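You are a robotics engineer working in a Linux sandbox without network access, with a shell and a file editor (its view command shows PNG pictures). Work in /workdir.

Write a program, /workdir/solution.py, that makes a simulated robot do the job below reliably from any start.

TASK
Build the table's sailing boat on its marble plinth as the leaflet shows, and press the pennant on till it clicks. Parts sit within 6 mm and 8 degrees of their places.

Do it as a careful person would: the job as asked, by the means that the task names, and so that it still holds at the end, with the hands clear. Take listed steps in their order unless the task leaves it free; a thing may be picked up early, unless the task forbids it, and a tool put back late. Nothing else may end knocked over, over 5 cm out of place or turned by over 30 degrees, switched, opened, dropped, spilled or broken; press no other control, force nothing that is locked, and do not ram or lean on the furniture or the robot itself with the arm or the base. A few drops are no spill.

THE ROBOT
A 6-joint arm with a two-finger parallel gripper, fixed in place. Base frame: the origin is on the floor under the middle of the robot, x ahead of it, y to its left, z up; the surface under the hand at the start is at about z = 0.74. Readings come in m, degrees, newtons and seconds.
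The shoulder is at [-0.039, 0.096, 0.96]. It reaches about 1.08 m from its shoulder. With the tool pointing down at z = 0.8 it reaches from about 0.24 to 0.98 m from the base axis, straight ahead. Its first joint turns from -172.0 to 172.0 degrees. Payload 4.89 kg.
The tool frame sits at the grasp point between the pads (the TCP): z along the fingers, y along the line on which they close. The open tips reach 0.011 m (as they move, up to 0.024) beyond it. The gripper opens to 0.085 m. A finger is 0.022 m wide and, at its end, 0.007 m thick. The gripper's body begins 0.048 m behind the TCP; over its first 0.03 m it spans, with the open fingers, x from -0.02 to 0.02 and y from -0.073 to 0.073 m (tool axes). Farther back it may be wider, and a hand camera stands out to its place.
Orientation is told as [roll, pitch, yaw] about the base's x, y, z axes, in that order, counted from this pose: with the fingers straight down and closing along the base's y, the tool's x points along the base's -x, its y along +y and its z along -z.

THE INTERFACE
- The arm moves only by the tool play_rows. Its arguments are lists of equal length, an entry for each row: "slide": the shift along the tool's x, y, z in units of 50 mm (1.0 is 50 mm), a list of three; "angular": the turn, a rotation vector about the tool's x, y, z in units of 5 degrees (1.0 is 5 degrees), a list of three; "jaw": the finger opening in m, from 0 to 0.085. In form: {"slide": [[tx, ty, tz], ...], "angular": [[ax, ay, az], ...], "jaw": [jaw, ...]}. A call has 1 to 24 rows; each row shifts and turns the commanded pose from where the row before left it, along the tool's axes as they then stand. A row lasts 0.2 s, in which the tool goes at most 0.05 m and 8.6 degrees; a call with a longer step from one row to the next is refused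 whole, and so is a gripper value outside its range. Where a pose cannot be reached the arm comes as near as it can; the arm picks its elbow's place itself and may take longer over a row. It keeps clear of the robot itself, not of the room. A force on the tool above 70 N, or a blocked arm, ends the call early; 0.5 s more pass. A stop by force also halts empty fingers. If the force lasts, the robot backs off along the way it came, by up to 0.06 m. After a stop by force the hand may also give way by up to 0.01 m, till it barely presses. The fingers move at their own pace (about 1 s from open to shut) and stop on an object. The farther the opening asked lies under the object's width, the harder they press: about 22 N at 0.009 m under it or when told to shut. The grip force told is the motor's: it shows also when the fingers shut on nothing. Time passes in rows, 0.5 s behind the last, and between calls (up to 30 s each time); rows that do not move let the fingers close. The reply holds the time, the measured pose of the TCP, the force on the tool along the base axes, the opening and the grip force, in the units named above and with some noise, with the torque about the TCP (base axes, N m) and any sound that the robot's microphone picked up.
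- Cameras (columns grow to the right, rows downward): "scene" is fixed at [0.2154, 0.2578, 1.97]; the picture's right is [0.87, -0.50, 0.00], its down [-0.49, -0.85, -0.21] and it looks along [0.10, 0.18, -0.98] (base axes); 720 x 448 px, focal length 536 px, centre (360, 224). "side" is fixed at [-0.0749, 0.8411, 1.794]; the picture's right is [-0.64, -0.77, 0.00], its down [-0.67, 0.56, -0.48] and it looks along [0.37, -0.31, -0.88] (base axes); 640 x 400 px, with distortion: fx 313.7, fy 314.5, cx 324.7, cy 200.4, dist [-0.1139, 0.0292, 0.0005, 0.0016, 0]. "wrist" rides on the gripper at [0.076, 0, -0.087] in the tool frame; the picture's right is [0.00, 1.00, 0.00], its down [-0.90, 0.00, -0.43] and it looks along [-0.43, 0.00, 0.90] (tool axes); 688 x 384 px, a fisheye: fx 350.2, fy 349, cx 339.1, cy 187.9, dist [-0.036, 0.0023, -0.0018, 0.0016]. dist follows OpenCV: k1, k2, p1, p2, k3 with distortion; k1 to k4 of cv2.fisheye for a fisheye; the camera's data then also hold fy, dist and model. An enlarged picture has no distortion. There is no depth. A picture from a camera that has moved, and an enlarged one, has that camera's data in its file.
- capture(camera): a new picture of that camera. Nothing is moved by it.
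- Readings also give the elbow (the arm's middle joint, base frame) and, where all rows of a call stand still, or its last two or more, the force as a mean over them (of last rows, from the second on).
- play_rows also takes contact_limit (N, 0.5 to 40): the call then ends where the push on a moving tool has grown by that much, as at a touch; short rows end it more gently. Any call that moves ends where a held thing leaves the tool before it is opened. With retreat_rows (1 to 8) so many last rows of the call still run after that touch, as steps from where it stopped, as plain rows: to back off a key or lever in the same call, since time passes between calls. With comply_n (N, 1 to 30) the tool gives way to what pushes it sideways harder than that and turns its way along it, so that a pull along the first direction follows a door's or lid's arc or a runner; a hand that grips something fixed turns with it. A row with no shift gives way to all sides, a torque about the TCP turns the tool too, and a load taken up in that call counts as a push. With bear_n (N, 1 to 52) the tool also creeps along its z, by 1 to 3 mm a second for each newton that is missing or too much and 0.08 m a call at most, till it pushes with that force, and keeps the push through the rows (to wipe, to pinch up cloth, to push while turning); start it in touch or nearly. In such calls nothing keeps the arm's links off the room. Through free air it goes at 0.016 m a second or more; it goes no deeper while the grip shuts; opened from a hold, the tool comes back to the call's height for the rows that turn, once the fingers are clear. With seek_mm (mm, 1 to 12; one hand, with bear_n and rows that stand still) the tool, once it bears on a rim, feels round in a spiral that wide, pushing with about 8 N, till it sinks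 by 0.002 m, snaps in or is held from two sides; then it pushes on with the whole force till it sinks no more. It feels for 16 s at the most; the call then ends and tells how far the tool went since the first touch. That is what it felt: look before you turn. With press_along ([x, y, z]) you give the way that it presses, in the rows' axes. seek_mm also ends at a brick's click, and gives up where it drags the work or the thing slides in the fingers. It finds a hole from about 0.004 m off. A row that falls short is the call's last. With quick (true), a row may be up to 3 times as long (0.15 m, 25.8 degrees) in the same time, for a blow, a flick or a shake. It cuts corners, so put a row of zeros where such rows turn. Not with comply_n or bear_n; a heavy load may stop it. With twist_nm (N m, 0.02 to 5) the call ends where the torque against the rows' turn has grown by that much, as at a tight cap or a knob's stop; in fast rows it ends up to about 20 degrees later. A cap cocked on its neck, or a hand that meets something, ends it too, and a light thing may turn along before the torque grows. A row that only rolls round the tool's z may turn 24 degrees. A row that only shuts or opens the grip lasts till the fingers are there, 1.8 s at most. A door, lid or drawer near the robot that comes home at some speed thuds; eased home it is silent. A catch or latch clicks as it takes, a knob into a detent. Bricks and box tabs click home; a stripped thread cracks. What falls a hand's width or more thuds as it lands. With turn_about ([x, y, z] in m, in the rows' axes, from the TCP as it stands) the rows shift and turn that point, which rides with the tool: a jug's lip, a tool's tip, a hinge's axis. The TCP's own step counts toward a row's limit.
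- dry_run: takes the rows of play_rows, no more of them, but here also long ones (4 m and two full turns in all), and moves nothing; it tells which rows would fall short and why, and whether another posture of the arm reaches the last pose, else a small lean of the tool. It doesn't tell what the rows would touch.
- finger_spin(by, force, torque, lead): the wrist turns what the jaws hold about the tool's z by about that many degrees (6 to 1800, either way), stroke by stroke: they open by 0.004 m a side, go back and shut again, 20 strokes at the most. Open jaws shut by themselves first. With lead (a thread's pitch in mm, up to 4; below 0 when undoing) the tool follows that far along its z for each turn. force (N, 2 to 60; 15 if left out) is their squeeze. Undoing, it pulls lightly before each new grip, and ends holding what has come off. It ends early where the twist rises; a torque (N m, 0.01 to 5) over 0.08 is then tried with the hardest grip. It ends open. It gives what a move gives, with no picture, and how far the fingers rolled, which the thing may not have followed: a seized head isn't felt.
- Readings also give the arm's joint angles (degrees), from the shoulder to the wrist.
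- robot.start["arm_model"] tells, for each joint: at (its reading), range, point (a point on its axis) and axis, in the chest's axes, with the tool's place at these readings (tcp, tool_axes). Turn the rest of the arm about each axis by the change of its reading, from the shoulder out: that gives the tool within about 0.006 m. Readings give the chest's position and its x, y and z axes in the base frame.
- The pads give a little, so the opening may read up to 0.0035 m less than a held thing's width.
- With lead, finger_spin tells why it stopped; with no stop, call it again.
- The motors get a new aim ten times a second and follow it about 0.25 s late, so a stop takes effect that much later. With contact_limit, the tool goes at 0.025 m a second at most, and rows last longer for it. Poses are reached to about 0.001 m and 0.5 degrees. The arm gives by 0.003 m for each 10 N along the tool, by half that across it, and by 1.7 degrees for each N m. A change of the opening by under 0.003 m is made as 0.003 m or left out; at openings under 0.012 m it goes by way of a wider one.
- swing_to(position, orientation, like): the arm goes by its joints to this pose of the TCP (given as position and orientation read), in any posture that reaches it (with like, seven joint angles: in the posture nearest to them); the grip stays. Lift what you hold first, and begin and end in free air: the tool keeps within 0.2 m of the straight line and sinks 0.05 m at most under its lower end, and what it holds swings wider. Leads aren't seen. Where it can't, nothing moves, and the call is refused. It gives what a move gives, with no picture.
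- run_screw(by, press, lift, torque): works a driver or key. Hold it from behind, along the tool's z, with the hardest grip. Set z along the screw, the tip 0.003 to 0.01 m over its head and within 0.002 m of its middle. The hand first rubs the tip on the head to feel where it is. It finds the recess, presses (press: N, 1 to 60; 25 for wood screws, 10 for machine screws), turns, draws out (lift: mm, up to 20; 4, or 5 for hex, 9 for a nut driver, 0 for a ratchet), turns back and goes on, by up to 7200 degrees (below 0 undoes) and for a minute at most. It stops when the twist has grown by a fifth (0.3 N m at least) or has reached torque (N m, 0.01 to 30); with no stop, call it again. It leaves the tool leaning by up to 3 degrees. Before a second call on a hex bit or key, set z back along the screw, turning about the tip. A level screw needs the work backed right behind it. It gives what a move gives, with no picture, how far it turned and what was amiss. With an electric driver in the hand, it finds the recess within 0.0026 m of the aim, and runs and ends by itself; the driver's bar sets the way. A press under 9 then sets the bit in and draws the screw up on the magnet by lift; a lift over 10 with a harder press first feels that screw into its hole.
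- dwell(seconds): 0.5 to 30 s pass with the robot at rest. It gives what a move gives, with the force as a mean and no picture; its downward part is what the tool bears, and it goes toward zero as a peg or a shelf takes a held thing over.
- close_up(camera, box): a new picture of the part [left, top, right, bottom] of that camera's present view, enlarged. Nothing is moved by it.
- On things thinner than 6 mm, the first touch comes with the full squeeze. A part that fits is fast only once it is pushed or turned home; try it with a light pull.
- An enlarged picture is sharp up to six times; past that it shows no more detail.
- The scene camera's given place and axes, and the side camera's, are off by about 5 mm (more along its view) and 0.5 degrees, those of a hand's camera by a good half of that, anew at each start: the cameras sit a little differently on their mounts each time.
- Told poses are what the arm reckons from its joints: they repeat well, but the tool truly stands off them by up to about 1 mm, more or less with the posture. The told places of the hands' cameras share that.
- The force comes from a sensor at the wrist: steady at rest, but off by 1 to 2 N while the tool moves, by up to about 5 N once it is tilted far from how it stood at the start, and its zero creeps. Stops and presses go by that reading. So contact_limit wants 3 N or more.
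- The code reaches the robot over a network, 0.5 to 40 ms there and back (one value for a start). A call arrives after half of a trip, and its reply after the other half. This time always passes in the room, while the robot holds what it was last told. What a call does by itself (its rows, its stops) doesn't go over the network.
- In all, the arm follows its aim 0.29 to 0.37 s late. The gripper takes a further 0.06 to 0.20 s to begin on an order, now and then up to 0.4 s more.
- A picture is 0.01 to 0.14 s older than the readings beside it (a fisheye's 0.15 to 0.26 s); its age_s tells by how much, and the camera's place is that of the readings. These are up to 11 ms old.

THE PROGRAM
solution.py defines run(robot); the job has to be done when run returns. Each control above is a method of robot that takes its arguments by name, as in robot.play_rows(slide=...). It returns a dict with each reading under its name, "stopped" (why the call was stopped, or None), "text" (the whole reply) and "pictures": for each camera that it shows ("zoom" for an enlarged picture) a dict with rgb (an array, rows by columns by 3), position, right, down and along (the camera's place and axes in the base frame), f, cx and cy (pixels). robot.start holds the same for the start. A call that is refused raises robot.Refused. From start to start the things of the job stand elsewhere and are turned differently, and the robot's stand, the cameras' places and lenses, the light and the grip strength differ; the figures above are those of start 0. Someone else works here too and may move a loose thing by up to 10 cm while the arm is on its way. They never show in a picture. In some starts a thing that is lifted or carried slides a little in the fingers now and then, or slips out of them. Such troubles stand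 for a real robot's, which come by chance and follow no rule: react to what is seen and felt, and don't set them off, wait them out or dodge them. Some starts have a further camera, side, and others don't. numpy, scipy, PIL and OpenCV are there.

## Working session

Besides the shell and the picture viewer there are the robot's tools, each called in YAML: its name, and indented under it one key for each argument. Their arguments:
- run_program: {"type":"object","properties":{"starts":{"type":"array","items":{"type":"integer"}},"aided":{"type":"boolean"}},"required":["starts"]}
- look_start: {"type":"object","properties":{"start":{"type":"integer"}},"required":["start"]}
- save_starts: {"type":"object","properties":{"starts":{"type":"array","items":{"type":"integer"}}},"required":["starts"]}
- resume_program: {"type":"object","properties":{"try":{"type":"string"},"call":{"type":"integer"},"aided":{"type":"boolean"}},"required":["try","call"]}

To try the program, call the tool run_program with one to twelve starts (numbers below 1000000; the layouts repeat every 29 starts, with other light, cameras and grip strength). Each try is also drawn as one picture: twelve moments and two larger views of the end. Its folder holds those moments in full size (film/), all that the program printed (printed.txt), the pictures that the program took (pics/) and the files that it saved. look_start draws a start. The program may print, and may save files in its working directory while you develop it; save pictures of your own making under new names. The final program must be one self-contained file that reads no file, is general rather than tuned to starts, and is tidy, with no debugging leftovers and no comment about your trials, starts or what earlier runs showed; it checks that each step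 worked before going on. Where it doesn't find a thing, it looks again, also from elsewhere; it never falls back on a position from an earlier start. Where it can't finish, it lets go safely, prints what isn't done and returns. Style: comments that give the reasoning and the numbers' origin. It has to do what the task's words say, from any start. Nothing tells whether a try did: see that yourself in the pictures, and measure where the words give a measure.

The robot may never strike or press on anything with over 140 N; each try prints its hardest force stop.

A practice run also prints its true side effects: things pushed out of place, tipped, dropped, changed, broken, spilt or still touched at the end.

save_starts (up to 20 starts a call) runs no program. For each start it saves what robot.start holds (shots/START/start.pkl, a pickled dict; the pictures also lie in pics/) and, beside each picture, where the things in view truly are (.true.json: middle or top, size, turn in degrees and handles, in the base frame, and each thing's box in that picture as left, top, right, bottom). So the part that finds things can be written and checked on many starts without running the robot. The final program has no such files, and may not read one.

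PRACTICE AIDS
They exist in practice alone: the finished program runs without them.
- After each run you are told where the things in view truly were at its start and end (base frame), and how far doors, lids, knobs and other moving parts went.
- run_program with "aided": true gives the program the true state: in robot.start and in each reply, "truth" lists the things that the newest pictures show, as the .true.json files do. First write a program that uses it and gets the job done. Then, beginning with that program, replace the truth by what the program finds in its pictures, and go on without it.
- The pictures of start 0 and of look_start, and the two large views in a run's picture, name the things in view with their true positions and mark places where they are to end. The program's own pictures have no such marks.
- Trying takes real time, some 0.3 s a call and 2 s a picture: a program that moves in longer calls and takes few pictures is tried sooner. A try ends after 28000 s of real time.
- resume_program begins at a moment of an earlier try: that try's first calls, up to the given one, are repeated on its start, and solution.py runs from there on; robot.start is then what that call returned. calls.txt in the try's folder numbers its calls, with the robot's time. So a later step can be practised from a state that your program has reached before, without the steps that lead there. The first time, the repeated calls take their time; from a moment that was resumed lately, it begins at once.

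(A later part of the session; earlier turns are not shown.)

```bash
cd /workdir; cat src/40_fit.py src/45_search.py
```

```text
# --------------------------------------------------------------------------- fitting outlines

def tone(rgb):
    """Colours as two log ratios, which shadows hardly change, and a weakened brightness."""
    logs = np.log(np.asarray(rgb, np.float32) + 8)
    return np.stack([logs[..., 0] - logs[..., 1], logs[..., 2] - logs[..., 1],
                     0.35 * logs.mean(-1)], -1)


TONES = tone(list(PAINTS.values()))


class Picture:
    """An undistorted picture; `mount` is the pose of the camera as the robot tells it."""

    def __init__(self, data, tool=None, jaw=None):
        self.rgb = np.asarray(data["rgb"])[..., :3].astype(np.float32)
        axes = np.array([data["right"], data["down"], data["along"]], float).T
        self.mount = pose(data["position"], Rotation.from_matrix(axes).as_matrix())
        self.camera = self.mount
        self.focus = float(data["f"])
        # The told centre counts from the picture's corner, array indices from a pixel's middle.
        self.centre = np.array([data["cx"], data["cy"]], float) - 0.5
        self.size = np.array(self.rgb.shape[1::-1])
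        self.play = 0.0       # how far the camera may be from where it is thought to be
        self.hidden = np.zeros(self.rgb.shape[:2], bool)
        self.cloth = None     # the table's outline, for a camera that may look past it
        self.hand = [] if tool is None else [(hand_shape(round(jaw * 1000)), tool)]

    @property
    def eye(self):
        return self.camera[:3, 3]

    @cached_property
    def green(self):
        """The pixels that show the table's cloth."""
        tones = tone(cv2.blur(self.rgb, (3, 3)))
        return (tones[..., 0] < -0.08) & (tones[..., 1] < 0.02) & (tones[..., :2].sum(-1) < -0.25)

    def seen_from(self, camera):
        moved = copy.copy(self)
        moved.camera = camera
        return moved

    def reduced(self, scale):
        """The same picture with fewer pixels, and with its colour cast judged by the cloth."""
        small = copy.copy(self)
        small.rgb = cv2.resize(self.rgb, None, fx=scale, fy=scale, interpolation=cv2.INTER_AREA)
        small.size = np.array(small.rgb.shape[1::-1])
        small.hidden = cv2.resize(self.hidden.astype(np.float32), small.size,
                                  interpolation=cv2.INTER_AREA) > 0
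        small.focus, small.centre = self.focus * scale, (self.centre + 0.5) * scale - 0.5
        small.ceiling = np.full_like(small.rgb, 255)      # where each colour channel is cut off
        green = self.green & ~self.hidden
        if green.mean() > 0.03:       # shadows and glare are local, so the cloth nearby counts most
            cloth = cv2.resize(np.dstack([self.rgb * green[..., None], green]), (36, 36),
                               interpolation=cv2.INTER_AREA)
            cloth = cv2.GaussianBlur(cloth, (0, 0), 1.5) + 0.05 * cloth.mean((0, 1))
            balance = PAINTS["table"] / cv2.resize(cloth[..., :3] / cloth[..., 3:], small.size)
            small.rgb *= balance
            small.ceiling *= balance
        return small

    def project(self, points, camera=None):
        local = apply(inverse(self.camera if camera is None else camera), points)
        return local[..., :2] / np.maximum(local[..., 2:], 1e-4) * self.focus + self.centre

    def rays(self, pixels):
        flat = (np.asarray(pixels, float) - self.centre) / self.focus
        return unit(np.c_[flat, np.ones(len(flat))]) @ self.camera[:3, :3].T

    def at_height(self, pixels, height):
        """Where the rays through these pixels meet a level plane."""
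        rays = self.rays(pixels)
        return self.eye + rays * (height - self.eye[2]) / np.minimum(rays[:, 2:], -1e-3)

    def past_table(self, pixels):
        """Which of the pixels look past the table's edge, into a room of unknown colours."""
        if self.cloth is None:
            return np.zeros(len(pixels), bool)
        sides = ConvexHull(self.cloth).equations
        return np.any(self.at_height(pixels, TABLE)[:, :2] @ sides[:, :2].T + sides[:, 2] > 0, axis=1)

    def contains(self, pixels, border=0):
        return np.all((pixels >= border) & (pixels <= self.size - 1 - border), axis=-1)

    def sample(self, pixels, image=None):
        """Colours at a two-dimensional array of pixel places."""
        return cv2.remap(self.rgb if image is None else image, pixels.astype(np.float32), None,
                         cv2.INTER_LINEAR, borderMode=cv2.BORDER_REPLICATE)

    def trace(self, pixels, bodies):
        return trace(self.eye, self.rays(pixels), bodies)


def trace(eye, rays, bodies):
    """What rays meet among (shape, place) pairs: the distance, the body, its solid, its paint."""
    reach = np.full(len(rays), np.inf)
    body, solid = np.full(len(rays), -1), np.zeros(len(rays), int)
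    paint = np.full(len(rays), PAINT["table"])
    for number, (shape, place) in enumerate(bodies):
        far, which = shape.cast(apply(inverse(place), eye), rays @ place[:3, :3])
        nearer = far < reach
        reach[nearer], body[nearer], solid[nearer] = far[nearer], number, which[nearer]
        paint[nearer] = shape.paints[which[nearer]]
    return reach, body, solid, paint


def in_sight(eye, points, bodies):
    """The share of the points that none of the bodies hides."""
    reach = trace(eye, unit(points - eye), bodies)[0]
    return float(np.mean(reach > np.linalg.norm(points - eye, axis=1) - 0.002))


class Outline:
    """Points on the visible paint borders of a shape, and where one picture shows them."""

    def __init__(self, picture, shape, place, others=(), count=500):
        self.picture = picture
        edges = shape.rim(apply(inverse(place), picture.eye))
        ends = apply(place, shape.corners[edges[:, :2]])
        in_front = np.all((ends - picture.eye) @ picture.camera[:3, 2] > 0.01, axis=1)
        edges, ends = edges[in_front], ends[in_front]
        flat = picture.project(ends)
        lengths = np.minimum(np.linalg.norm(flat[:, 1] - flat[:, 0], axis=1), 3000) + 1e-9
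        total = np.r_[0, np.cumsum(lengths)]
        marks = np.arange(1.0, total[-1], np.clip(total[-1] / (2 * count), 2.0, 8.0))
        index = np.searchsorted(total, marks) - 1
        share = ((marks - total[index]) / lengths[index])[:, None]
        edges, flat = edges[index], flat[index]
        points = shape.corners[edges[:, 0]] * (1 - share) + shape.corners[edges[:, 1]] * share
        pixels = picture.project(apply(place, points))
        normals = unit(flat[:, 1] - flat[:, 0])[:, ::-1] * (1, -1)

        # A ray to each side of a point tells whether it is in sight, and between which paints.
        keep = picture.contains(pixels, 4)
        keep[keep] = ~picture.hidden[tuple(pixels[keep].astype(int).T[::-1])]
        edges, share, points, pixels, normals = (
            array[keep] for array in (edges, share, points, pixels, normals))
        bodies = [(shape, place), *others, *picture.hand]
        sides = [picture.trace(pixels + 1.2 * sign * normals, bodies) for sign in (-1, 1)]
        own = [(body == 0) & (solid == edges[:, 4]) for _, body, solid, _ in sides]
        normals[own[1]] *= -1
        inside = shape.paints[edges[:, 4]]
        outside = np.where(own[1], sides[0][3], sides[1][3])
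        beyond = np.where(own[1], sides[0][0], sides[1][0])
        distance = np.linalg.norm(apply(place, points) - picture.eye, axis=1)
        contrast = TONES[outside] - TONES[inside]
        unknown = (outside == PAINT["table"]) & picture.past_table(pixels)
        if unknown.any():
            beside = (pixels + normals * (0.002 * picture.focus / distance)[:, None])[unknown]
            contrast[unknown] = tone(picture.sample(beside[None])[0]) - TONES[inside[unknown]]
        # Wood before wood shows only by its shading, and only where there is a gap behind it.
        faint = np.linalg.norm(contrast, axis=1) < 0.2
        keep = ((own[0] != own[1]) & (outside != PAINT["hand"])
                & (beyond > distance + np.where(faint, 0.004, -0.0012)))
        self.edges, self.share, self.points = edges[keep], share[keep], points[keep]
        self.pixels, self.normals = pixels[keep], normals[keep]
        self.contrast, self.faint = contrast[keep], faint[keep]
        self.scale = distance[keep] / picture.focus
        self.found = self.pixels
        self.weight = np.zeros(len(self.points))

    def search(self, width):
        """Looks for each border up to `width` metres to either side of where it should be."""
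        count = len(self.points)
        if count == 0:
            return self
        span = max(3.0, width / np.median(self.scale))
        step = max(0.5, span / 40)
        offsets = np.arange(-span - 3, span + 3.01, step)
        lines = self.pixels[:, None] + offsets[:, None] * self.normals[:, None]
        along = (self.normals[:, ::-1] * (1, -1))[:, None]
        colours = sum(self.picture.sample(lines + k * along) for k in (-1.5, 0, 1.5)) / 3
        colours = gaussian_filter1d(colours, max(1.0, 0.7 / step), axis=1, mode="nearest")
        lag = max(1, round(1.5 / step))
        change = tone(np.roll(colours, -lag, 1)) - tone(np.roll(colours, lag, 1))
        size = np.maximum(np.linalg.norm(self.contrast, axis=1), 0.2)
        match = np.einsum("nsc,nc->ns", change, self.contrast / size[:, None] ** 2)
        match[self.faint] = np.linalg.norm(change[self.faint], axis=2) / 0.2
        score = np.minimum(match, 0.35 + 0.3 * match) * (1 - 0.6 * (offsets / span) ** 2)
        score[:, np.abs(offsets) > span] = 0
        score[~self.picture.contains(lines, 2)] = 0
        rows, best = np.arange(count), np.clip(score.argmax(1), 2 * lag, len(offsets) - 2 * lag - 1)

        # Ratios shift a blurred border toward its dark side; the plain colours' slope does not.
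        jump = unit(colours[rows, best + lag] - colours[rows, best - lag])
        slope = np.einsum("nsc,nc->ns", np.gradient(colours, axis=1), jump)
        peak = np.where(np.abs(np.arange(len(offsets)) - best[:, None]) <= lag, slope, -1).argmax(1)
        peak = np.clip(peak, 1, len(offsets) - 2)
        before, top, after = (slope[rows, peak + k] for k in (-1, 0, 1))
        fine = np.clip((after - before) / np.maximum(2 * (2 * top - before - after), 1e-6), -1, 1)
        self.found = self.pixels + (offsets[peak] + fine * step)[:, None] * self.normals
        self.weight = np.clip((match[rows, best] - 0.1) / 0.25, 0, 1)
        self.weight[self.faint] *= 0.4 if width <= 0.001 else 0.0
        return self

    def across(self):
        """For each point, how nearly its border runs across the main run of the clear ones."""
        normals = self.normals[~self.faint]
        return (self.normals @ np.linalg.eigh(normals.T @ normals)[1][:, 0]) ** 2

    def misfit(self, place, camera=None):
        """How far, in metres, each point lies off its border with the shape at this place."""
        pixels = self.picture.project(apply(place, self.points), camera)
        return np.sum((pixels - self.found) * self.normals, axis=1) * self.scale


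def refine(outlines, misfits, step, spread, width):
    """Robust least squares: the step that makes `misfits(step)` small, given its prior spread."""
    weight = np.concatenate([outline.weight for outline in outlines])
    tolerance = np.maximum(width / 5, np.concatenate([outline.scale for outline in outlines]) / 2)
    # Neighbouring points err alike, so eight of them count as one reading, good to 0.1 mm at best.
    weight = weight / 8 / np.maximum(tolerance, 1e-4) ** 2
    for _ in range(3):
        misfit = misfits(step)
        slopes = np.array([misfits(step + 1e-6 * way) - misfit for way in np.eye(len(step))]) / 1e-6
        weighted = slopes * weight / (1 + (misfit / tolerance) ** 2) ** 2
        step = step - np.linalg.solve(weighted @ slopes.T + np.diag(spread ** -2.0),
                                      weighted @ misfit + step / spread ** 2)
    return step


def narrowing(width):
    """Search widths from the given one down to 0.6 mm; the first is used twice, to get near."""
    return np.r_[width, np.geomspace(width, 0.0006, 1 + int(np.ceil(np.log2(width / 0.0006))))]


def spreads(shift, swing):
    """Six standard deviations, from millimetres and degrees."""
    return np.r_[np.broadcast_to(shift, 3) / 1000, np.radians(np.broadcast_to(swing, 3))]


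GOOD_FIT = 0.45       # true fits bear out 0.6 to 0.95 of an outline, false ones under 0.35
MUCH_DOUBT = 0.6      # more than this says that a thing is not where it was fitted


class Fit(namedtuple("Fit", "place support doubt")):
    """A fitted place, with how far the pictures speak for it and against it (each 0 to 1)."""

    @property
    def merit(self):
        return self.support - self.doubt

    @property
    def sound(self):
        return self.support > GOOD_FIT and self.doubt < MUCH_DOUBT


def fit(pictures, shape, place, spread, others=(), width=0.004, frame=None):
    """Moves a shape till its outline lies on the borders in the pictures.

    `spread` tells how far it may be expected to move, along and about the axes of `frame` (the
    base axes at the shape's middle, if none is given).
    """
    frame = pose(apply(place, shape.middle)) if frame is None else frame
    local = inverse(frame) @ place
    step = np.zeros(8)        # the last two numbers shift a camera within its play

    def unpack(trial):
        return frame @ nudge(trial) @ local, [
            picture.camera @ pose(np.r_[trial[6:], 0] * picture.play) for picture in pictures]

    def misfits(trial):
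        moved, cameras = unpack(trial)
        return np.concatenate([one.misfit(moved, camera) for one, camera in zip(outlines, cameras)])

    for reach in narrowing(width):
        place, cameras = unpack(step)
        outlines = [Outline(picture.seen_from(camera), shape, place, others).search(reach)
                    for picture, camera in zip(pictures, cameras)]
        step = refine(outlines, misfits, step, np.r_[spread, 1, 1], reach)
    return Fit(unpack(step)[0], *judge(outlines, misfits(step)))


def judge(outlines, misfit):
    """The shares of the clear outline points that were found where they belong, and were not.

    A handful of points proves nothing either way. Long sides match wherever a thing lies along
    them, so the doubt is also taken among the few borders that run across them.
    """
    clear = np.concatenate([~outline.faint for outline in outlines])
    scale = np.concatenate([outline.scale for outline in outlines])
    weight = np.concatenate([outline.weight for outline in outlines])
    found = weight * (np.abs(misfit) < np.maximum(0.0004, scale))
    across = np.concatenate([outline.across() for outline in outlines]) * clear
    return (found @ clear / (clear.sum() + 10),
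            max((1 - found) @ clear / (clear.sum() + 10), (1 - found) @ across / (across.sum() + 5)))


def calibrate(pictures, bodies, camera_spread, body_spread=None):
    """Finds how a camera truly sits on its mount, from its pictures of well-known shapes.

    With `body_spread`, the first body's place is refined too. Returns the camera's correction
    and that body's fit.
    """
    shape, start = bodies[0]
    frame = pose(apply(start, shape.middle))
    # Each picture may be off by a little of its own, as the arm's told poses are.
    spread = np.r_[camera_spread, spreads(1e-6, 1e-6) if body_spread is None else body_spread,
                   np.tile(spreads(0.3, 0.04), len(pictures))]
    step = np.zeros(len(spread))

    def unpack(trial):
        correction, move, *own = map(nudge, trial.reshape(-1, 6))
        places = [frame @ move @ inverse(frame) @ start] + [place for _, place in bodies[1:]]
        return places, [picture.mount @ correction @ one for picture, one in zip(pictures, own)]

    def misfits(trial):
        places, cameras = unpack(trial)
        return np.concatenate([outline.misfit(places[body], cameras[view])
                               for outline, (view, body) in zip(outlines, pairs)])

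    pairs = list(np.ndindex(len(pictures), len(bodies)))
    for reach in narrowing(0.016):
        places, cameras = unpack(step)
        moved = [(body[0], place) for body, place in zip(bodies, places)]
        for picture, camera in zip(pictures, cameras):
            picture.camera = camera
        outlines = [Outline(pictures[view], *moved[body], moved[:body] + moved[body + 1:])
                    .search(reach) for view, body in pairs]
        step = refine(outlines, misfits, step, spread, reach)
    return nudge(step[:6]), Fit(unpack(step)[0][0], *judge(outlines, misfits(step)))


# --------------------------------------------------------------------------- searching

TONE_SPREAD = np.array([0.11, 0.12, 0.16])      # how much a paint's tone varies with the light


class Evidence:
    """How much better each paint explains each pixel than the things that are known already."""

    def __init__(self, picture, known, radius, distance):
        # About 22 pixels to a thing's radius show its form and keep the search quick.
        self.picture = picture.reduced(min(1.0, 22 * distance / picture.focus / radius))
        columns, rows = self.picture.size
        pixels = np.indices((columns, rows)).T.reshape(-1, 2)
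        bodies = [*known, *picture.hand]
        _, body, _, paint = self.picture.trace(pixels, bodies)
        paint = paint.reshape(rows, columns)
        # Nothing is read from the hand, nor from the leaflet, whose drawings show the very parts.
        unread = [k for k, (other, _) in enumerate(bodies) if other is SHAPES["leaflet"]]
        blind = np.isin(body, unread).reshape(rows, columns) | (paint == PAINT["hand"])
        self.seen = ~(grown(blind, 1) | self.picture.hidden)

        tones, ceiling = tone(self.picture.rgb), self.picture.ceiling

        def likeness(colours):
            return np.exp(-0.5 * np.sum(((tones - tone(colours)) / TONE_SPREAD) ** 2, -1) ** 0.7)

        # A bright side that is overexposed loses its colour, so it is compared as it would show.
        colours = np.array(list(PAINTS.values()))
        overexposed = np.any(self.picture.rgb > 0.96 * ceiling, axis=2)
        match = np.array([likeness(colour) for colour in colours], np.float32)
        for one, colour in zip(match[1:], colours[1:]):
            np.maximum(one, overexposed * likeness(np.minimum(1.4 * colour, ceiling)), out=one)
        # A known thing's border may lie a pixel or two off, so its paint counts a little farther.
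        expected = np.max([match[k] * grown(paint == k, 2 if k else 0) for k in np.unique(paint)], 0)
        expected = np.maximum(expected, match[0])
        self.gain = (match - expected) * self.seen
        self.strange = np.maximum(self.gain[:-1].max(0), 0)

    def stencil(self, shape, place, zoom=2):
        """The paints that the shape shows at a place (-1 for none), and the first pixel's place."""
        points = apply(place, shape.corners)
        pixels = self.picture.project(points)
        first = np.floor(pixels.min(0)).astype(int) - 4
        size = np.minimum(np.ceil(pixels.max(0)).astype(int) + 5 - first, 400)
        canvas = np.zeros(size[::-1] * zoom, np.uint8)
        corners = np.split(((pixels - first) * zoom * 8).clip(0, 1e5).astype(np.int32),
                           shape.first_corner[1:])
        for k in np.argsort(np.maximum.reduceat(points[:, 2], shape.first_corner)):     # top last
            cv2.fillConvexPoly(canvas, cv2.convexHull(corners[k]), int(shape.paints[k]) + 1, shift=3)
        return canvas[::zoom, ::zoom].astype(int) - 1, first

    def scores(self, shape, place, reach):
        """The score for each shift of the shape by up to `reach` pixels, and the pixels it shows.

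        A pixel counts for the shape if its paint explains it. Unexplained pixels close round the
        shape count against it, since it then covers only a piece of something else.
        """
        paints, first = self.stencil(shape, place)
        covered = paints >= 0
        layers = [(self.gain[k], paints == k) for k in np.unique(paints[covered])]
        layers.append((self.strange, -0.7 * (grown(covered, 3) & ~grown(covered, 1))))
        first, size = first - reach, np.array(paints.shape[::-1]) + 2 * reach
        total = sum(cv2.matchTemplate(window(layer, first, size), mask.astype(np.float32),
                                      cv2.TM_CCORR) for layer, mask in layers)
        return total, window(self.seen, first + reach, size - 2 * reach)[covered]

    def presence(self, shape, place, reach=1):
        """The mean score of the shape's visible pixels, and the share of them that is visible.

        The score is 0.3 to 0.7 where the thing is, and negative over bare cloth.
        """
        total, seen = self.scores(shape, place, reach)
        return float(total.max() / (seen.sum() + 5)), float(seen.mean())

    def shows_paint(self, shape):
        """Whether there is enough unexplained paint of the shape's colours to be a part of it."""
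        return np.sum(self.gain[np.unique(shape.paints)].max(0) > 0.25) > 40

    def spots(self, shape, count):
        """The pixels round which most of the shape's paints are found."""
        found = np.maximum(self.gain[np.unique(shape.paints)].max(0), 0)
        radius = shape.radius * self.picture.focus / (self.picture.eye[2] - TABLE)
        found = cv2.GaussianBlur(found, (0, 0), radius / 3)
        peaks = []
        for _ in range(count):
            pixel = cv2.minMaxLoc(found)[3]
            peaks.append(pixel)
            cv2.circle(found, pixel, int(radius) + 1, 0, -1)
        return np.array(peaks)

    def search(self, shape, rests, spot, reach, step):
        """Tries the shape near a spot on its support, lying in each way and at each heading.

        Returns (score, place) pairs.
        """
        picture, found = self.picture, []
        reach = int(reach * picture.focus / np.linalg.norm(spot - picture.eye)) + 2
        for rest in rests:
            for yaw in range(0, 360, step):
                place = pose(spot) @ turn("z", yaw) @ rest
                _, score, _, shift = cv2.minMaxLoc(self.scores(shape, place, reach)[0])
                middle = apply(place, shape.middle)
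                moved = picture.at_height([picture.project(middle) + shift - reach], middle[2])[0]
                found.append((score, shifted(place, moved - middle)))
        return found


def search_in_space(evidences, shape, spot, reach):
    """Tries a shape near a spot at any turn, in views from several sides: (score, place) pairs."""
    found = []
    for rotation in Rotation.random(1500, 0).as_matrix():       # one lies within 20 degrees of any turn
        place = pose(spot, rotation) @ pose(-shape.middle)
        total, across, pulls = 0.0, [], []
        for evidence in evidences:
            picture = evidence.picture
            pixels = int(reach * picture.focus / np.linalg.norm(spot - picture.eye)) + 1
            _, score, _, shift = cv2.minMaxLoc(evidence.scores(shape, place, pixels)[0])
            ray = picture.rays([picture.project(spot) + shift - pixels])[0]
            total += score
            across.append(np.eye(3) - np.outer(ray, ray))
            pulls.append(across[-1] @ picture.eye)
        middle = np.linalg.solve(sum(across), sum(pulls))       # where the rays come nearest
        miss = np.linalg.norm(across[0] @ middle - pulls[0])
        found.append((total / (1 + (miss / 0.005) ** 2), shifted(place, middle - spot)))
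    return found


def leading(found, shape, count, apart=25):
    """The best-scoring places, leaving out those that differ little from a better one."""
    kept = []
    for _, place in sorted(found, key=lambda pair: -pair[0]):
        centred = place @ pose(shape.middle)
        gaps = [difference(centred, other @ pose(shape.middle)) for other in kept]
        if all(shift > shape.radius / 2 or swing > apart for shift, swing in gaps):
            kept.append(place)
            if len(kept) == count:
                break
    return kept


def grown(mask, pixels):
    return cv2.dilate(mask.astype(np.uint8), np.ones((2 * pixels + 1,) * 2, np.uint8)) > 0


def window(image, first, size):
    """A piece of an image, with zeros where it lies outside."""
    shift = np.array([[1, 0, -first[0]], [0, 1, -first[1]]], np.float32)
    return cv2.warpAffine(image.astype(np.float32, copy=False), shift, tuple(map(int, size)),
                          flags=cv2.INTER_NEAREST)


def arm_cover(joints):
    """Balls that enclose the robot but for its fingers: their middles and radii."""
    tool, line = posture(joints)
    middles, radii = arm_balls(line)
    boxes, halves = (array[5:] for array in hand_boxes(0))      # all but the fingers
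    column = SHOULDER - np.outer(np.arange(0, 0.3, 0.1), UP)
    return (np.vstack([middles, column, apply(tool, boxes)]),
            np.r_[radii, [0.1] * len(column), np.linalg.norm(halves, axis=1).clip(0, 0.05)] + 0.01)


def arm_mask(picture, joints):
    """The pixels of a fixed camera's picture that the robot may hide."""
    mask = np.zeros(picture.hidden.shape, np.uint8)
    for middle, radius in zip(*arm_cover(joints)):
        away = middle - picture.eye
        depth = away @ picture.camera[:3, 2]
        if depth > 0.1:       # a ball looks larger toward the picture's edge
            size = radius * picture.focus * np.linalg.norm(away) / depth ** 2
            cv2.circle(mask, tuple(map(int, picture.project(middle))), int(size), 1, -1)
    return mask > 0


def table_outline(picture):
    """The corners of the cloth as far as a fixed camera's picture shows it."""
    green = cv2.morphologyEx((picture.green & ~picture.hidden).astype(np.uint8), cv2.MORPH_OPEN,
                             np.ones((5, 5), np.uint8))
    _, labels, sizes, _ = cv2.connectedComponentsWithStats(green)
    large = 1 + np.flatnonzero(sizes[1:, cv2.CC_STAT_AREA] > 0.15 * sizes[1:, cv2.CC_STAT_AREA].max())
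    return cv2.convexHull(cv2.findNonZero(np.isin(labels, large).astype(np.uint8)))[:, 0]
```

```bash
cd /workdir; cat src/50_room.py src/55_arm.py src/60_world.py
```

```text
# --------------------------------------------------------------------------- keeping clear

FAR = 0.04        # gaps wider than this need not be known


def hand_gap(points, jaw, not_for_tips=None):
    """How near points, given in the tool frame, come to the hand."""
    middles, halves = (array.astype(np.float32) for array in hand_boxes(round(jaw * 1000)))
    x, y, z = points.T
    near = ((z < 0.024 + FAR) & (z > -0.15 - FAR) & (np.abs(x - 0.023) < 0.081 + FAR)
            & (np.abs(y) < 0.074 + FAR))
    points = points[near]
    points[:, 1] = np.abs(points[:, 1])
    outside = np.maximum(np.abs(points[:, None] - middles) - halves, 0)
    squares = np.einsum("pbk,pbk->pb", outside, outside)
    if not_for_tips is not None:
        squares[not_for_tips[near], :TIP_BOXES] = 1
    return float((np.sqrt(squares.min(0, initial=1)) - BOX_DOUBT).min())


def box_heights(tools, jaw):
    """The height of the lowest corner of each of the hand's boxes, for one or many tool poses."""
    middles, halves = hand_boxes(round(jaw * 1000))
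    up = tools[..., 2, :3].copy()
    up[..., 1] = -np.abs(up[..., 1])
    return tools[..., 2, 3:] + up @ middles.T - np.abs(up) @ halves.T - BOX_DOUBT


class Room:
    """The free space above a floor and round some bodies, for an arm with a given hand."""

    def __init__(self, bodies, floor=TABLE):
        points = np.vstack([np.zeros(3), *[apply(place, shape.cloud) for shape, place in bodies]])
        self.points, self.floor = points.astype(np.float32), floor
        self.tree = cKDTree(points, balanced_tree=False, compact_nodes=False)

    def gap(self, joints, jaw, load=None, support=None):
        """The least gap left by the arm, the hand, and a load given as points in the tool frame.

        The fingertips have to come very near to what a part stands on. If the height of that
        support is given, it is for the caller to keep them above it.
        """
        tool, line = posture(joints)
        balls, radii = arm_balls(line)
        frame = tool.astype(np.float32)
        gaps = [FAR, hand_gap((self.points - frame[:3, 3]) @ frame[:3, :3], jaw,
                              support and self.points[:, 2] < support + 0.001)]
        away = np.minimum(self.tree.query(balls, distance_upper_bound=0.11)[0], balls[:, 2] - TABLE)
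        gaps.append((away - radii).min())
        # The camera stands out far enough to meet the forearm.
        lens = apply(tool, CAMERA[:3, 3])
        gaps.append(np.linalg.norm(balls[:sum(LINK_BALLS[:5])] - lens, axis=1).min() - 0.08)
        gaps.append(box_heights(tool, jaw)[TIP_BOXES if support else 0:].min() - self.floor)
        if load is not None:
            points = apply(tool, load)
            gaps += [self.tree.query(points, distance_upper_bound=FAR)[0].min() - 0.001,
                     points[:, 2].min() - self.floor]
        return min(gaps)

    def path(self, start, goal, jaw, load=None):
        """Tool poses, a row apart, that lead from one posture to another; None if there is no way.

        The way is straight in the joints, or goes by postures above its two ends. Near an end it
        may be as tight as the end itself is.
        """
        ends = [(posture(joints)[0], self.gap(joints, jaw, load)) for joints in (start, goal)]
        lever = 0.12 if load is None else max(0.12, np.linalg.norm(load, axis=1).max())

        def apart(first, second):
            shift, swing = difference(first, second)
            return shift + np.radians(swing) * lever

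        def leg(first, second, margin):
            rows, share, tool = [], 0.0, posture(first)[0]
            while share < 1:
                here = first + (second - first) * share
                gap = self.gap(here, jaw, load)
                widening = min(0.08, 8 * margin)
                if gap < min(margin, *[own - 0.001 + widening * apart(tool, end) for end, own in ends]):
                    return None
                # Rows are shorter where it is tight, and within the limits of 0.05 m and 8.6 degrees.
                probe = posture(here + (second - first) * 0.01)[0]
                shift, swing = difference(tool, probe)
                pace = max(shift / 0.043, swing / 7.5, apart(tool, probe) / (2.2 * max(gap, 0.002) ** 1.15))
                share = min(1.0, share + 0.01 / max(pace, 1e-6))
                tool = posture(first + (second - first) * share)[0]
                rows.append(tool)
            return rows

        ways = sorted(product(lifted(start), lifted(goal)),
                      key=lambda pair: travel(start, pair[0]) + travel(*pair) + travel(pair[1], goal))
        for margin in (0.025, 0.012, 0.005, 0.002):
            legs = {}
            for way in ways:
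                rows = []
                for first, second in ((start, way[0]), (way[1], goal), way):
                    key = first.tobytes() + second.tobytes()
                    if key not in legs:
                        legs[key] = [] if first is second else leg(first, second, margin)
                    if legs[key] is None:
                        break
                    rows.append(legs[key] + legs[key][-1:])       # a rest keeps the corner sharp
                else:
                    return (rows[0] + rows[2] + rows[1])[:-1]
        return None


def travel(first, second):
    """Roughly how many metres the hand goes from one posture to another."""
    return float(np.linalg.norm(np.radians(second - first) * (0.6, 0.6, 0.45, 0.25, 0.25, 0.12)))


def lifted(joints):
    """A posture, and others above it or behind its tool, drawn in where they are out of reach."""
    tool = posture(joints)[0]
    upright = pose(tool[:3, 3]) @ tipping(tool[:3, 2], -UP) @ pose(rotation=tool[:3, :3])
    inward = unit((SHOULDER - tool[:3, 3]) * (1, 1, 0))
    wanted = [shifted(tool, height * UP) for height in (0.04, 0.09, 0.16, 0.25)]
    wanted += [tool @ pose((0, 0, -0.08)), shifted(tool, 0.1 * inward + 0.04 * UP)]
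    wanted += [shifted(upright, height * UP) for height in (0.15, 0.3)]
    found = [joints]
    for one in wanted:
        options = (joints_for(shifted(one, inward * way)) for way in np.arange(0, 0.4, 0.03))
        found += islice((option for option in options if option is not None), 1)
    return found


# --------------------------------------------------------------------------- driving the arm

OPEN = 0.085
EMPTY = 0.0012        # a smaller opening holds nothing: the thinnest piece of the kit has 2 mm


class Trouble(Exception):
    """A step did not work out; whoever catches this looks again and tries anew."""


class Hopeless(Exception):
    """There is nothing left to try."""


class Arm:
    """Turns poses into rows. Rows add up on the commanded pose, so `aim` keeps track of that."""

    def __init__(self, robot):
        self.robot = robot
        self.reply = robot.start
        self.aim = self.tool
        self.jaw = min(self.width, OPEN)
        self.still = True
        self.clicked = False
        self.part = None          # the name of the part that it holds
        self.hold = None          # the tool's pose in that part's frame

    @property
    def tool(self):
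        """The measured pose of the TCP."""
        rotation = Rotation.from_euler("xyz", self.reply["orientation"], degrees=True).as_matrix()
        return pose(self.reply["position"], rotation * (-1, 1, -1))

    @property
    def joints(self):
        return np.delete(self.reply["joint angles"], 2)       # the third reading is no joint

    @property
    def width(self):
        return max(0.0, self.reply["grip_width"])

    @property
    def held_place(self):
        return self.tool @ inverse(self.hold)

    @property
    def load(self):
        """The held part's points in the tool frame, if there is one."""
        return apply(inverse(self.hold), SHAPES[self.part].cloud) if self.part else None

    def carried(self, tool):
        """The held part as a body, with the tool at the given pose."""
        return [(SHAPES[self.part], tool @ inverse(self.hold))] if self.part else []

    def check_held(self):
        if self.part and (self.width < EMPTY or "left the tool" in self.reply["text"]):
            name, self.part = self.part, None
            raise Trouble(f"the {name} has slipped out of the fingers")

    def note(self, reply):
        self.reply = reply
        self.clicked |= "snap" in reply["text"] or "click" in reply["text"]

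    def play(self, poses, **options):
        """Goes through the poses, a row each. Returns why it stopped early, or None."""
        rows = []
        for last, one in zip([self.aim, *poses], poses):        # a row takes 0.05 m and 8.6 degrees
            shift, swing = difference(last, one)
            count = int(max(shift / 0.049, swing / 8.4)) + 1
            rows += [between(last, one, (k + 1) / count) for k in range(count)]
        for begin in range(0, len(rows), 24):
            chunk = [self.aim, *rows[begin:begin + 24]]
            steps = np.array([as_step(inverse(a) @ b) for a, b in zip(chunk, chunk[1:])])
            self.note(self.robot.play_rows(slide=(steps[:, :3] / 0.05).tolist(),
                                           angular=(np.degrees(steps[:, 3:]) / 5).tolist(),
                                           jaw=[float(self.jaw)] * len(steps), **options))
            self.aim, self.still = chunk[-1], False
            stopped = self.reply["stopped"] or ("out of reach" in self.reply["text"] and "fell short")
            if stopped:
                # A touch leaves the commanded turn as it was; other stops take over the measured one.
                touch = "on the row's line" in stopped and not np.any(np.abs(steps[:, 3:]) > 1e-4)
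                self.aim = pose(self.tool[:3, 3], (self.aim if touch else self.tool)[:3, :3])
                return stopped
        return None

    def straight(self, target, row=0.02, **options):
        """Goes straight to a commanded pose, in rows of at most the given length."""
        shift, swing = difference(self.aim, target)
        count = int(max(shift / row, swing / min(7.0, row * 500))) + 1
        return self.play([between(self.aim, target, (k + 1) / count) for k in range(count)], **options)

    def slide(self, shift, row=0.02, **options):
        return self.straight(shifted(self.aim, shift), row, **options)

    def reach(self, target, row=0.01, within=0.0003):
        """Brings the measured pose to the target, making up for the play in the joints."""
        self.straight(target, row)
        for _ in range(3):
            error = as_step(inverse(self.tool) @ target)
            if np.linalg.norm(error[:3]) < within and np.degrees(np.linalg.norm(error[3:])) < 0.5:
                break
            self.straight(self.aim @ nudge(0.8 * error), row)

    def go(self, room, target, opening=OPEN):
        """Goes to a pose by a free way; empty fingers take their new opening on the way."""
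        if not self.part:
            self.jaw = opening
        # `aim` drifts off the true commanded pose. A measured turn is good to 0.5 degrees only,
        # so it counts half.
        self.aim = pose(self.tool[:3, 3], between(self.aim, self.tool, 0.5)[:3, :3])
        goal = joints_for(target)
        rows = goal is not None and room.path(self.joints, goal, max(self.jaw, self.width), self.load)
        if not rows:
            raise Trouble("there is no free way for the arm")
        stopped = self.play(rows)
        self.check_held()
        if stopped:
            raise Trouble(f"the arm {stopped}")

    def grip(self, opening):
        self.jaw = float(np.clip(opening, 0, OPEN))
        self.play([self.aim])

    def rest(self):
        """Lets the arm come to rest, since a picture is up to 0.26 s older than its readings."""
        if not self.still:
            self.feel()

    def feel(self):
        """The force on the tool at rest. Its zero depends on the tilt, so only changes count."""
        self.note(self.robot.dwell(seconds=0.5))
        self.still = True
        return np.array(self.reply["mean force"])


# --------------------------------------------------------------------------- what stands where

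class Berth:
    """A place for a part: on a peg or in a hole of a carrier, or on the table if there is none.

    `entry` is how far the part has to rise to come free.
    """

    def __init__(self, carrier, offset, entry=0.0):
        self.carrier, self.offset, self.entry = carrier, offset, entry


def seat(carrier, x, y, z, entry, yaw=0):
    return Berth(carrier, pose(np.array([x, y, z]) / 1000) @ turn("z", yaw), entry / 1000)


# The leaflet's steps, in its order. The lifebuoy looks the same after each quarter turn.
STEPS = {
    "hull": [seat("plinth", 10, 0, 76, 16)],
    "cabin": [seat("hull", DECK_HOLES["main sail"], 0, 0, 12)],
    "lifebuoy": [seat("hull", 70, 0, 0, 16, yaw) for yaw in (0, 90, 180, 270)],
    **{name: [seat("hull", DECK_HOLES[name], 0, 0, TENON)]
       for name in ("wheel", "rudder", "mizzen", "jib")},
    "main sail": [seat("hull", DECK_HOLES["main sail"], 0, 0, TENON + 20)],     # through the cabin
    "pennant": [seat("main sail", 0, 0, 165, 13)],
}
# How the kit is handed over in its two blocks, and the hole in each that is left empty.
STOWED = {
    "mizzen": seat("sail block", 60, -35, 30, TENON), "main sail": seat("sail block", 60, 35, 30, TENON),
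    "jib": seat("fittings block", 40, 35, 30, TENON), "pennant": seat("fittings block", 60, -35, 30, 10),
}
SPARE_HOLES = [seat(block, x, -35, 30, TENON, yaw) for block, x in SPARE_X.items()
               for yaw in (0, 90, 180, 270)]
# A pennant that lies flat cannot be pinched at its flag's tip; with the flag on its pin, it can.
PENNANT_PROPS = [Berth("fittings block", pose((0.06, -0.035, 0.041)) @ turn("z", yaw) @ turn("y", 9)
                       @ turn("x", roll) @ pose((0.022, 0, -0.0116)))
                 for yaw in (90, 135, 180) for roll in (-90, 90)]
WITH_TENON = ("wheel", "rudder", "mizzen", "jib", "main sail")


def spare_berths(name):
    """The holes and pegs in the blocks that take a part."""
    return ([STOWED[name]] if name in STOWED else []) + (SPARE_HOLES if name in WITH_TENON else [])


class World:
    """The places of the things, and which of them rides on which."""

    def __init__(self):
        self.places, self.berths = {}, {}
        self.cloth = None         # the table's outline

    def set(self, name, place):
        """Notes a thing's place and the peg or hole that it is on, if any. Its riders go along."""
        for rider in self.family(name)[1:]:
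            self.places[rider] = place @ inverse(self.places[name]) @ self.places[rider]
        self.places[name], self.berths[name] = place, None
        least = np.inf
        for berth in STEPS.get(name, []) + spare_berths(name):
            if berth.carrier in self.places:
                offset = inverse(self.place_of(berth)) @ place
                x, y, z = offset[:3, 3]
                swing = difference(offset, np.eye(4))[1]
                if np.hypot(x, y) < 0.006 and -0.004 < z < berth.entry and offset[2, 2] > 0.96 and swing < least:
                    self.berths[name], least = berth, swing

    def forget(self, name):
        del self.places[name], self.berths[name]

    def family(self, name):
        """A thing and all that rides on it."""
        riders = [other for other, berth in self.berths.items() if berth and berth.carrier == name]
        return [name] + [member for rider in riders for member in self.family(rider)]

    def seated(self, name, shift=0.003, swing=5.0):
        """Whether a part sits where the leaflet shows it, with a reserve on the 6 mm and 8 degrees."""
        berth = self.berths.get(name)
        if berth not in STEPS[name]:
            return False
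        off = difference(self.place_of(berth), self.places[name])
        return off[0] < shift and off[1] < swing

    def berth_now(self, name):
        """The berth that a part is to be taken from, as it truly stands there."""
        return Berth(None, self.places[name], self.berths[name].entry if self.berths[name] else 0.0)

    def bodies(self, without=()):
        return [(SHAPES[name], place) for name, place in self.places.items() if name not in without]

    def place_of(self, berth):
        return berth.offset if berth.carrier is None else self.places[berth.carrier] @ berth.offset

    def assembly(self, name):
        """One shape for a thing with its riders, in the thing's frame."""
        members = self.family(name)
        if len(members) == 1:
            return SHAPES[name]
        back = inverse(self.places[name])
        return joined({member: back @ self.places[member] for member in members})

    def on_cloth(self, point):
        """How far a point lies inside the table's outline."""
        return cv2.pointPolygonTest(self.cloth, tuple(point[:2].tolist()), True)

    def ground(self, point, without=()):
        """The point of the table, or of a thing on it, that lies right under a point."""
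        fall = trace(point, -UP[None], self.bodies(without))[0][0]
        return point - min(fall, point[2] - TABLE) * UP

    def free_spot(self, name):
        """A spot on the table, in easy reach and near the part, with room for the hand round it."""
        tree = Room(self.bodies([name])).tree
        near = self.places.get(name, self.places["plinth"])[:3, 3]
        spots = [SHOULDER * (1, 1, 0) + (out * np.cos(angle), out * np.sin(angle), TABLE)
                 for out in np.arange(0.4, 0.75, 0.04) for angle in np.radians(range(-150, 150, 4))]
        need = SHAPES[name].radius + 0.1

        def merit(spot):
            room = min(tree.query(spot + 0.03 * UP)[0], self.on_cloth(spot) + 0.05, need)
            return room - 0.03 * np.linalg.norm(spot - near)

        return max(spots, key=merit)


def joined(offsets):
    """One shape from several of the kit's, each at its offset."""
    return Shape([(apply(offset, points / 1000) * 1000, paint)
                  for name, offset in offsets.items() for points, paint in SOLIDS[name]])
```

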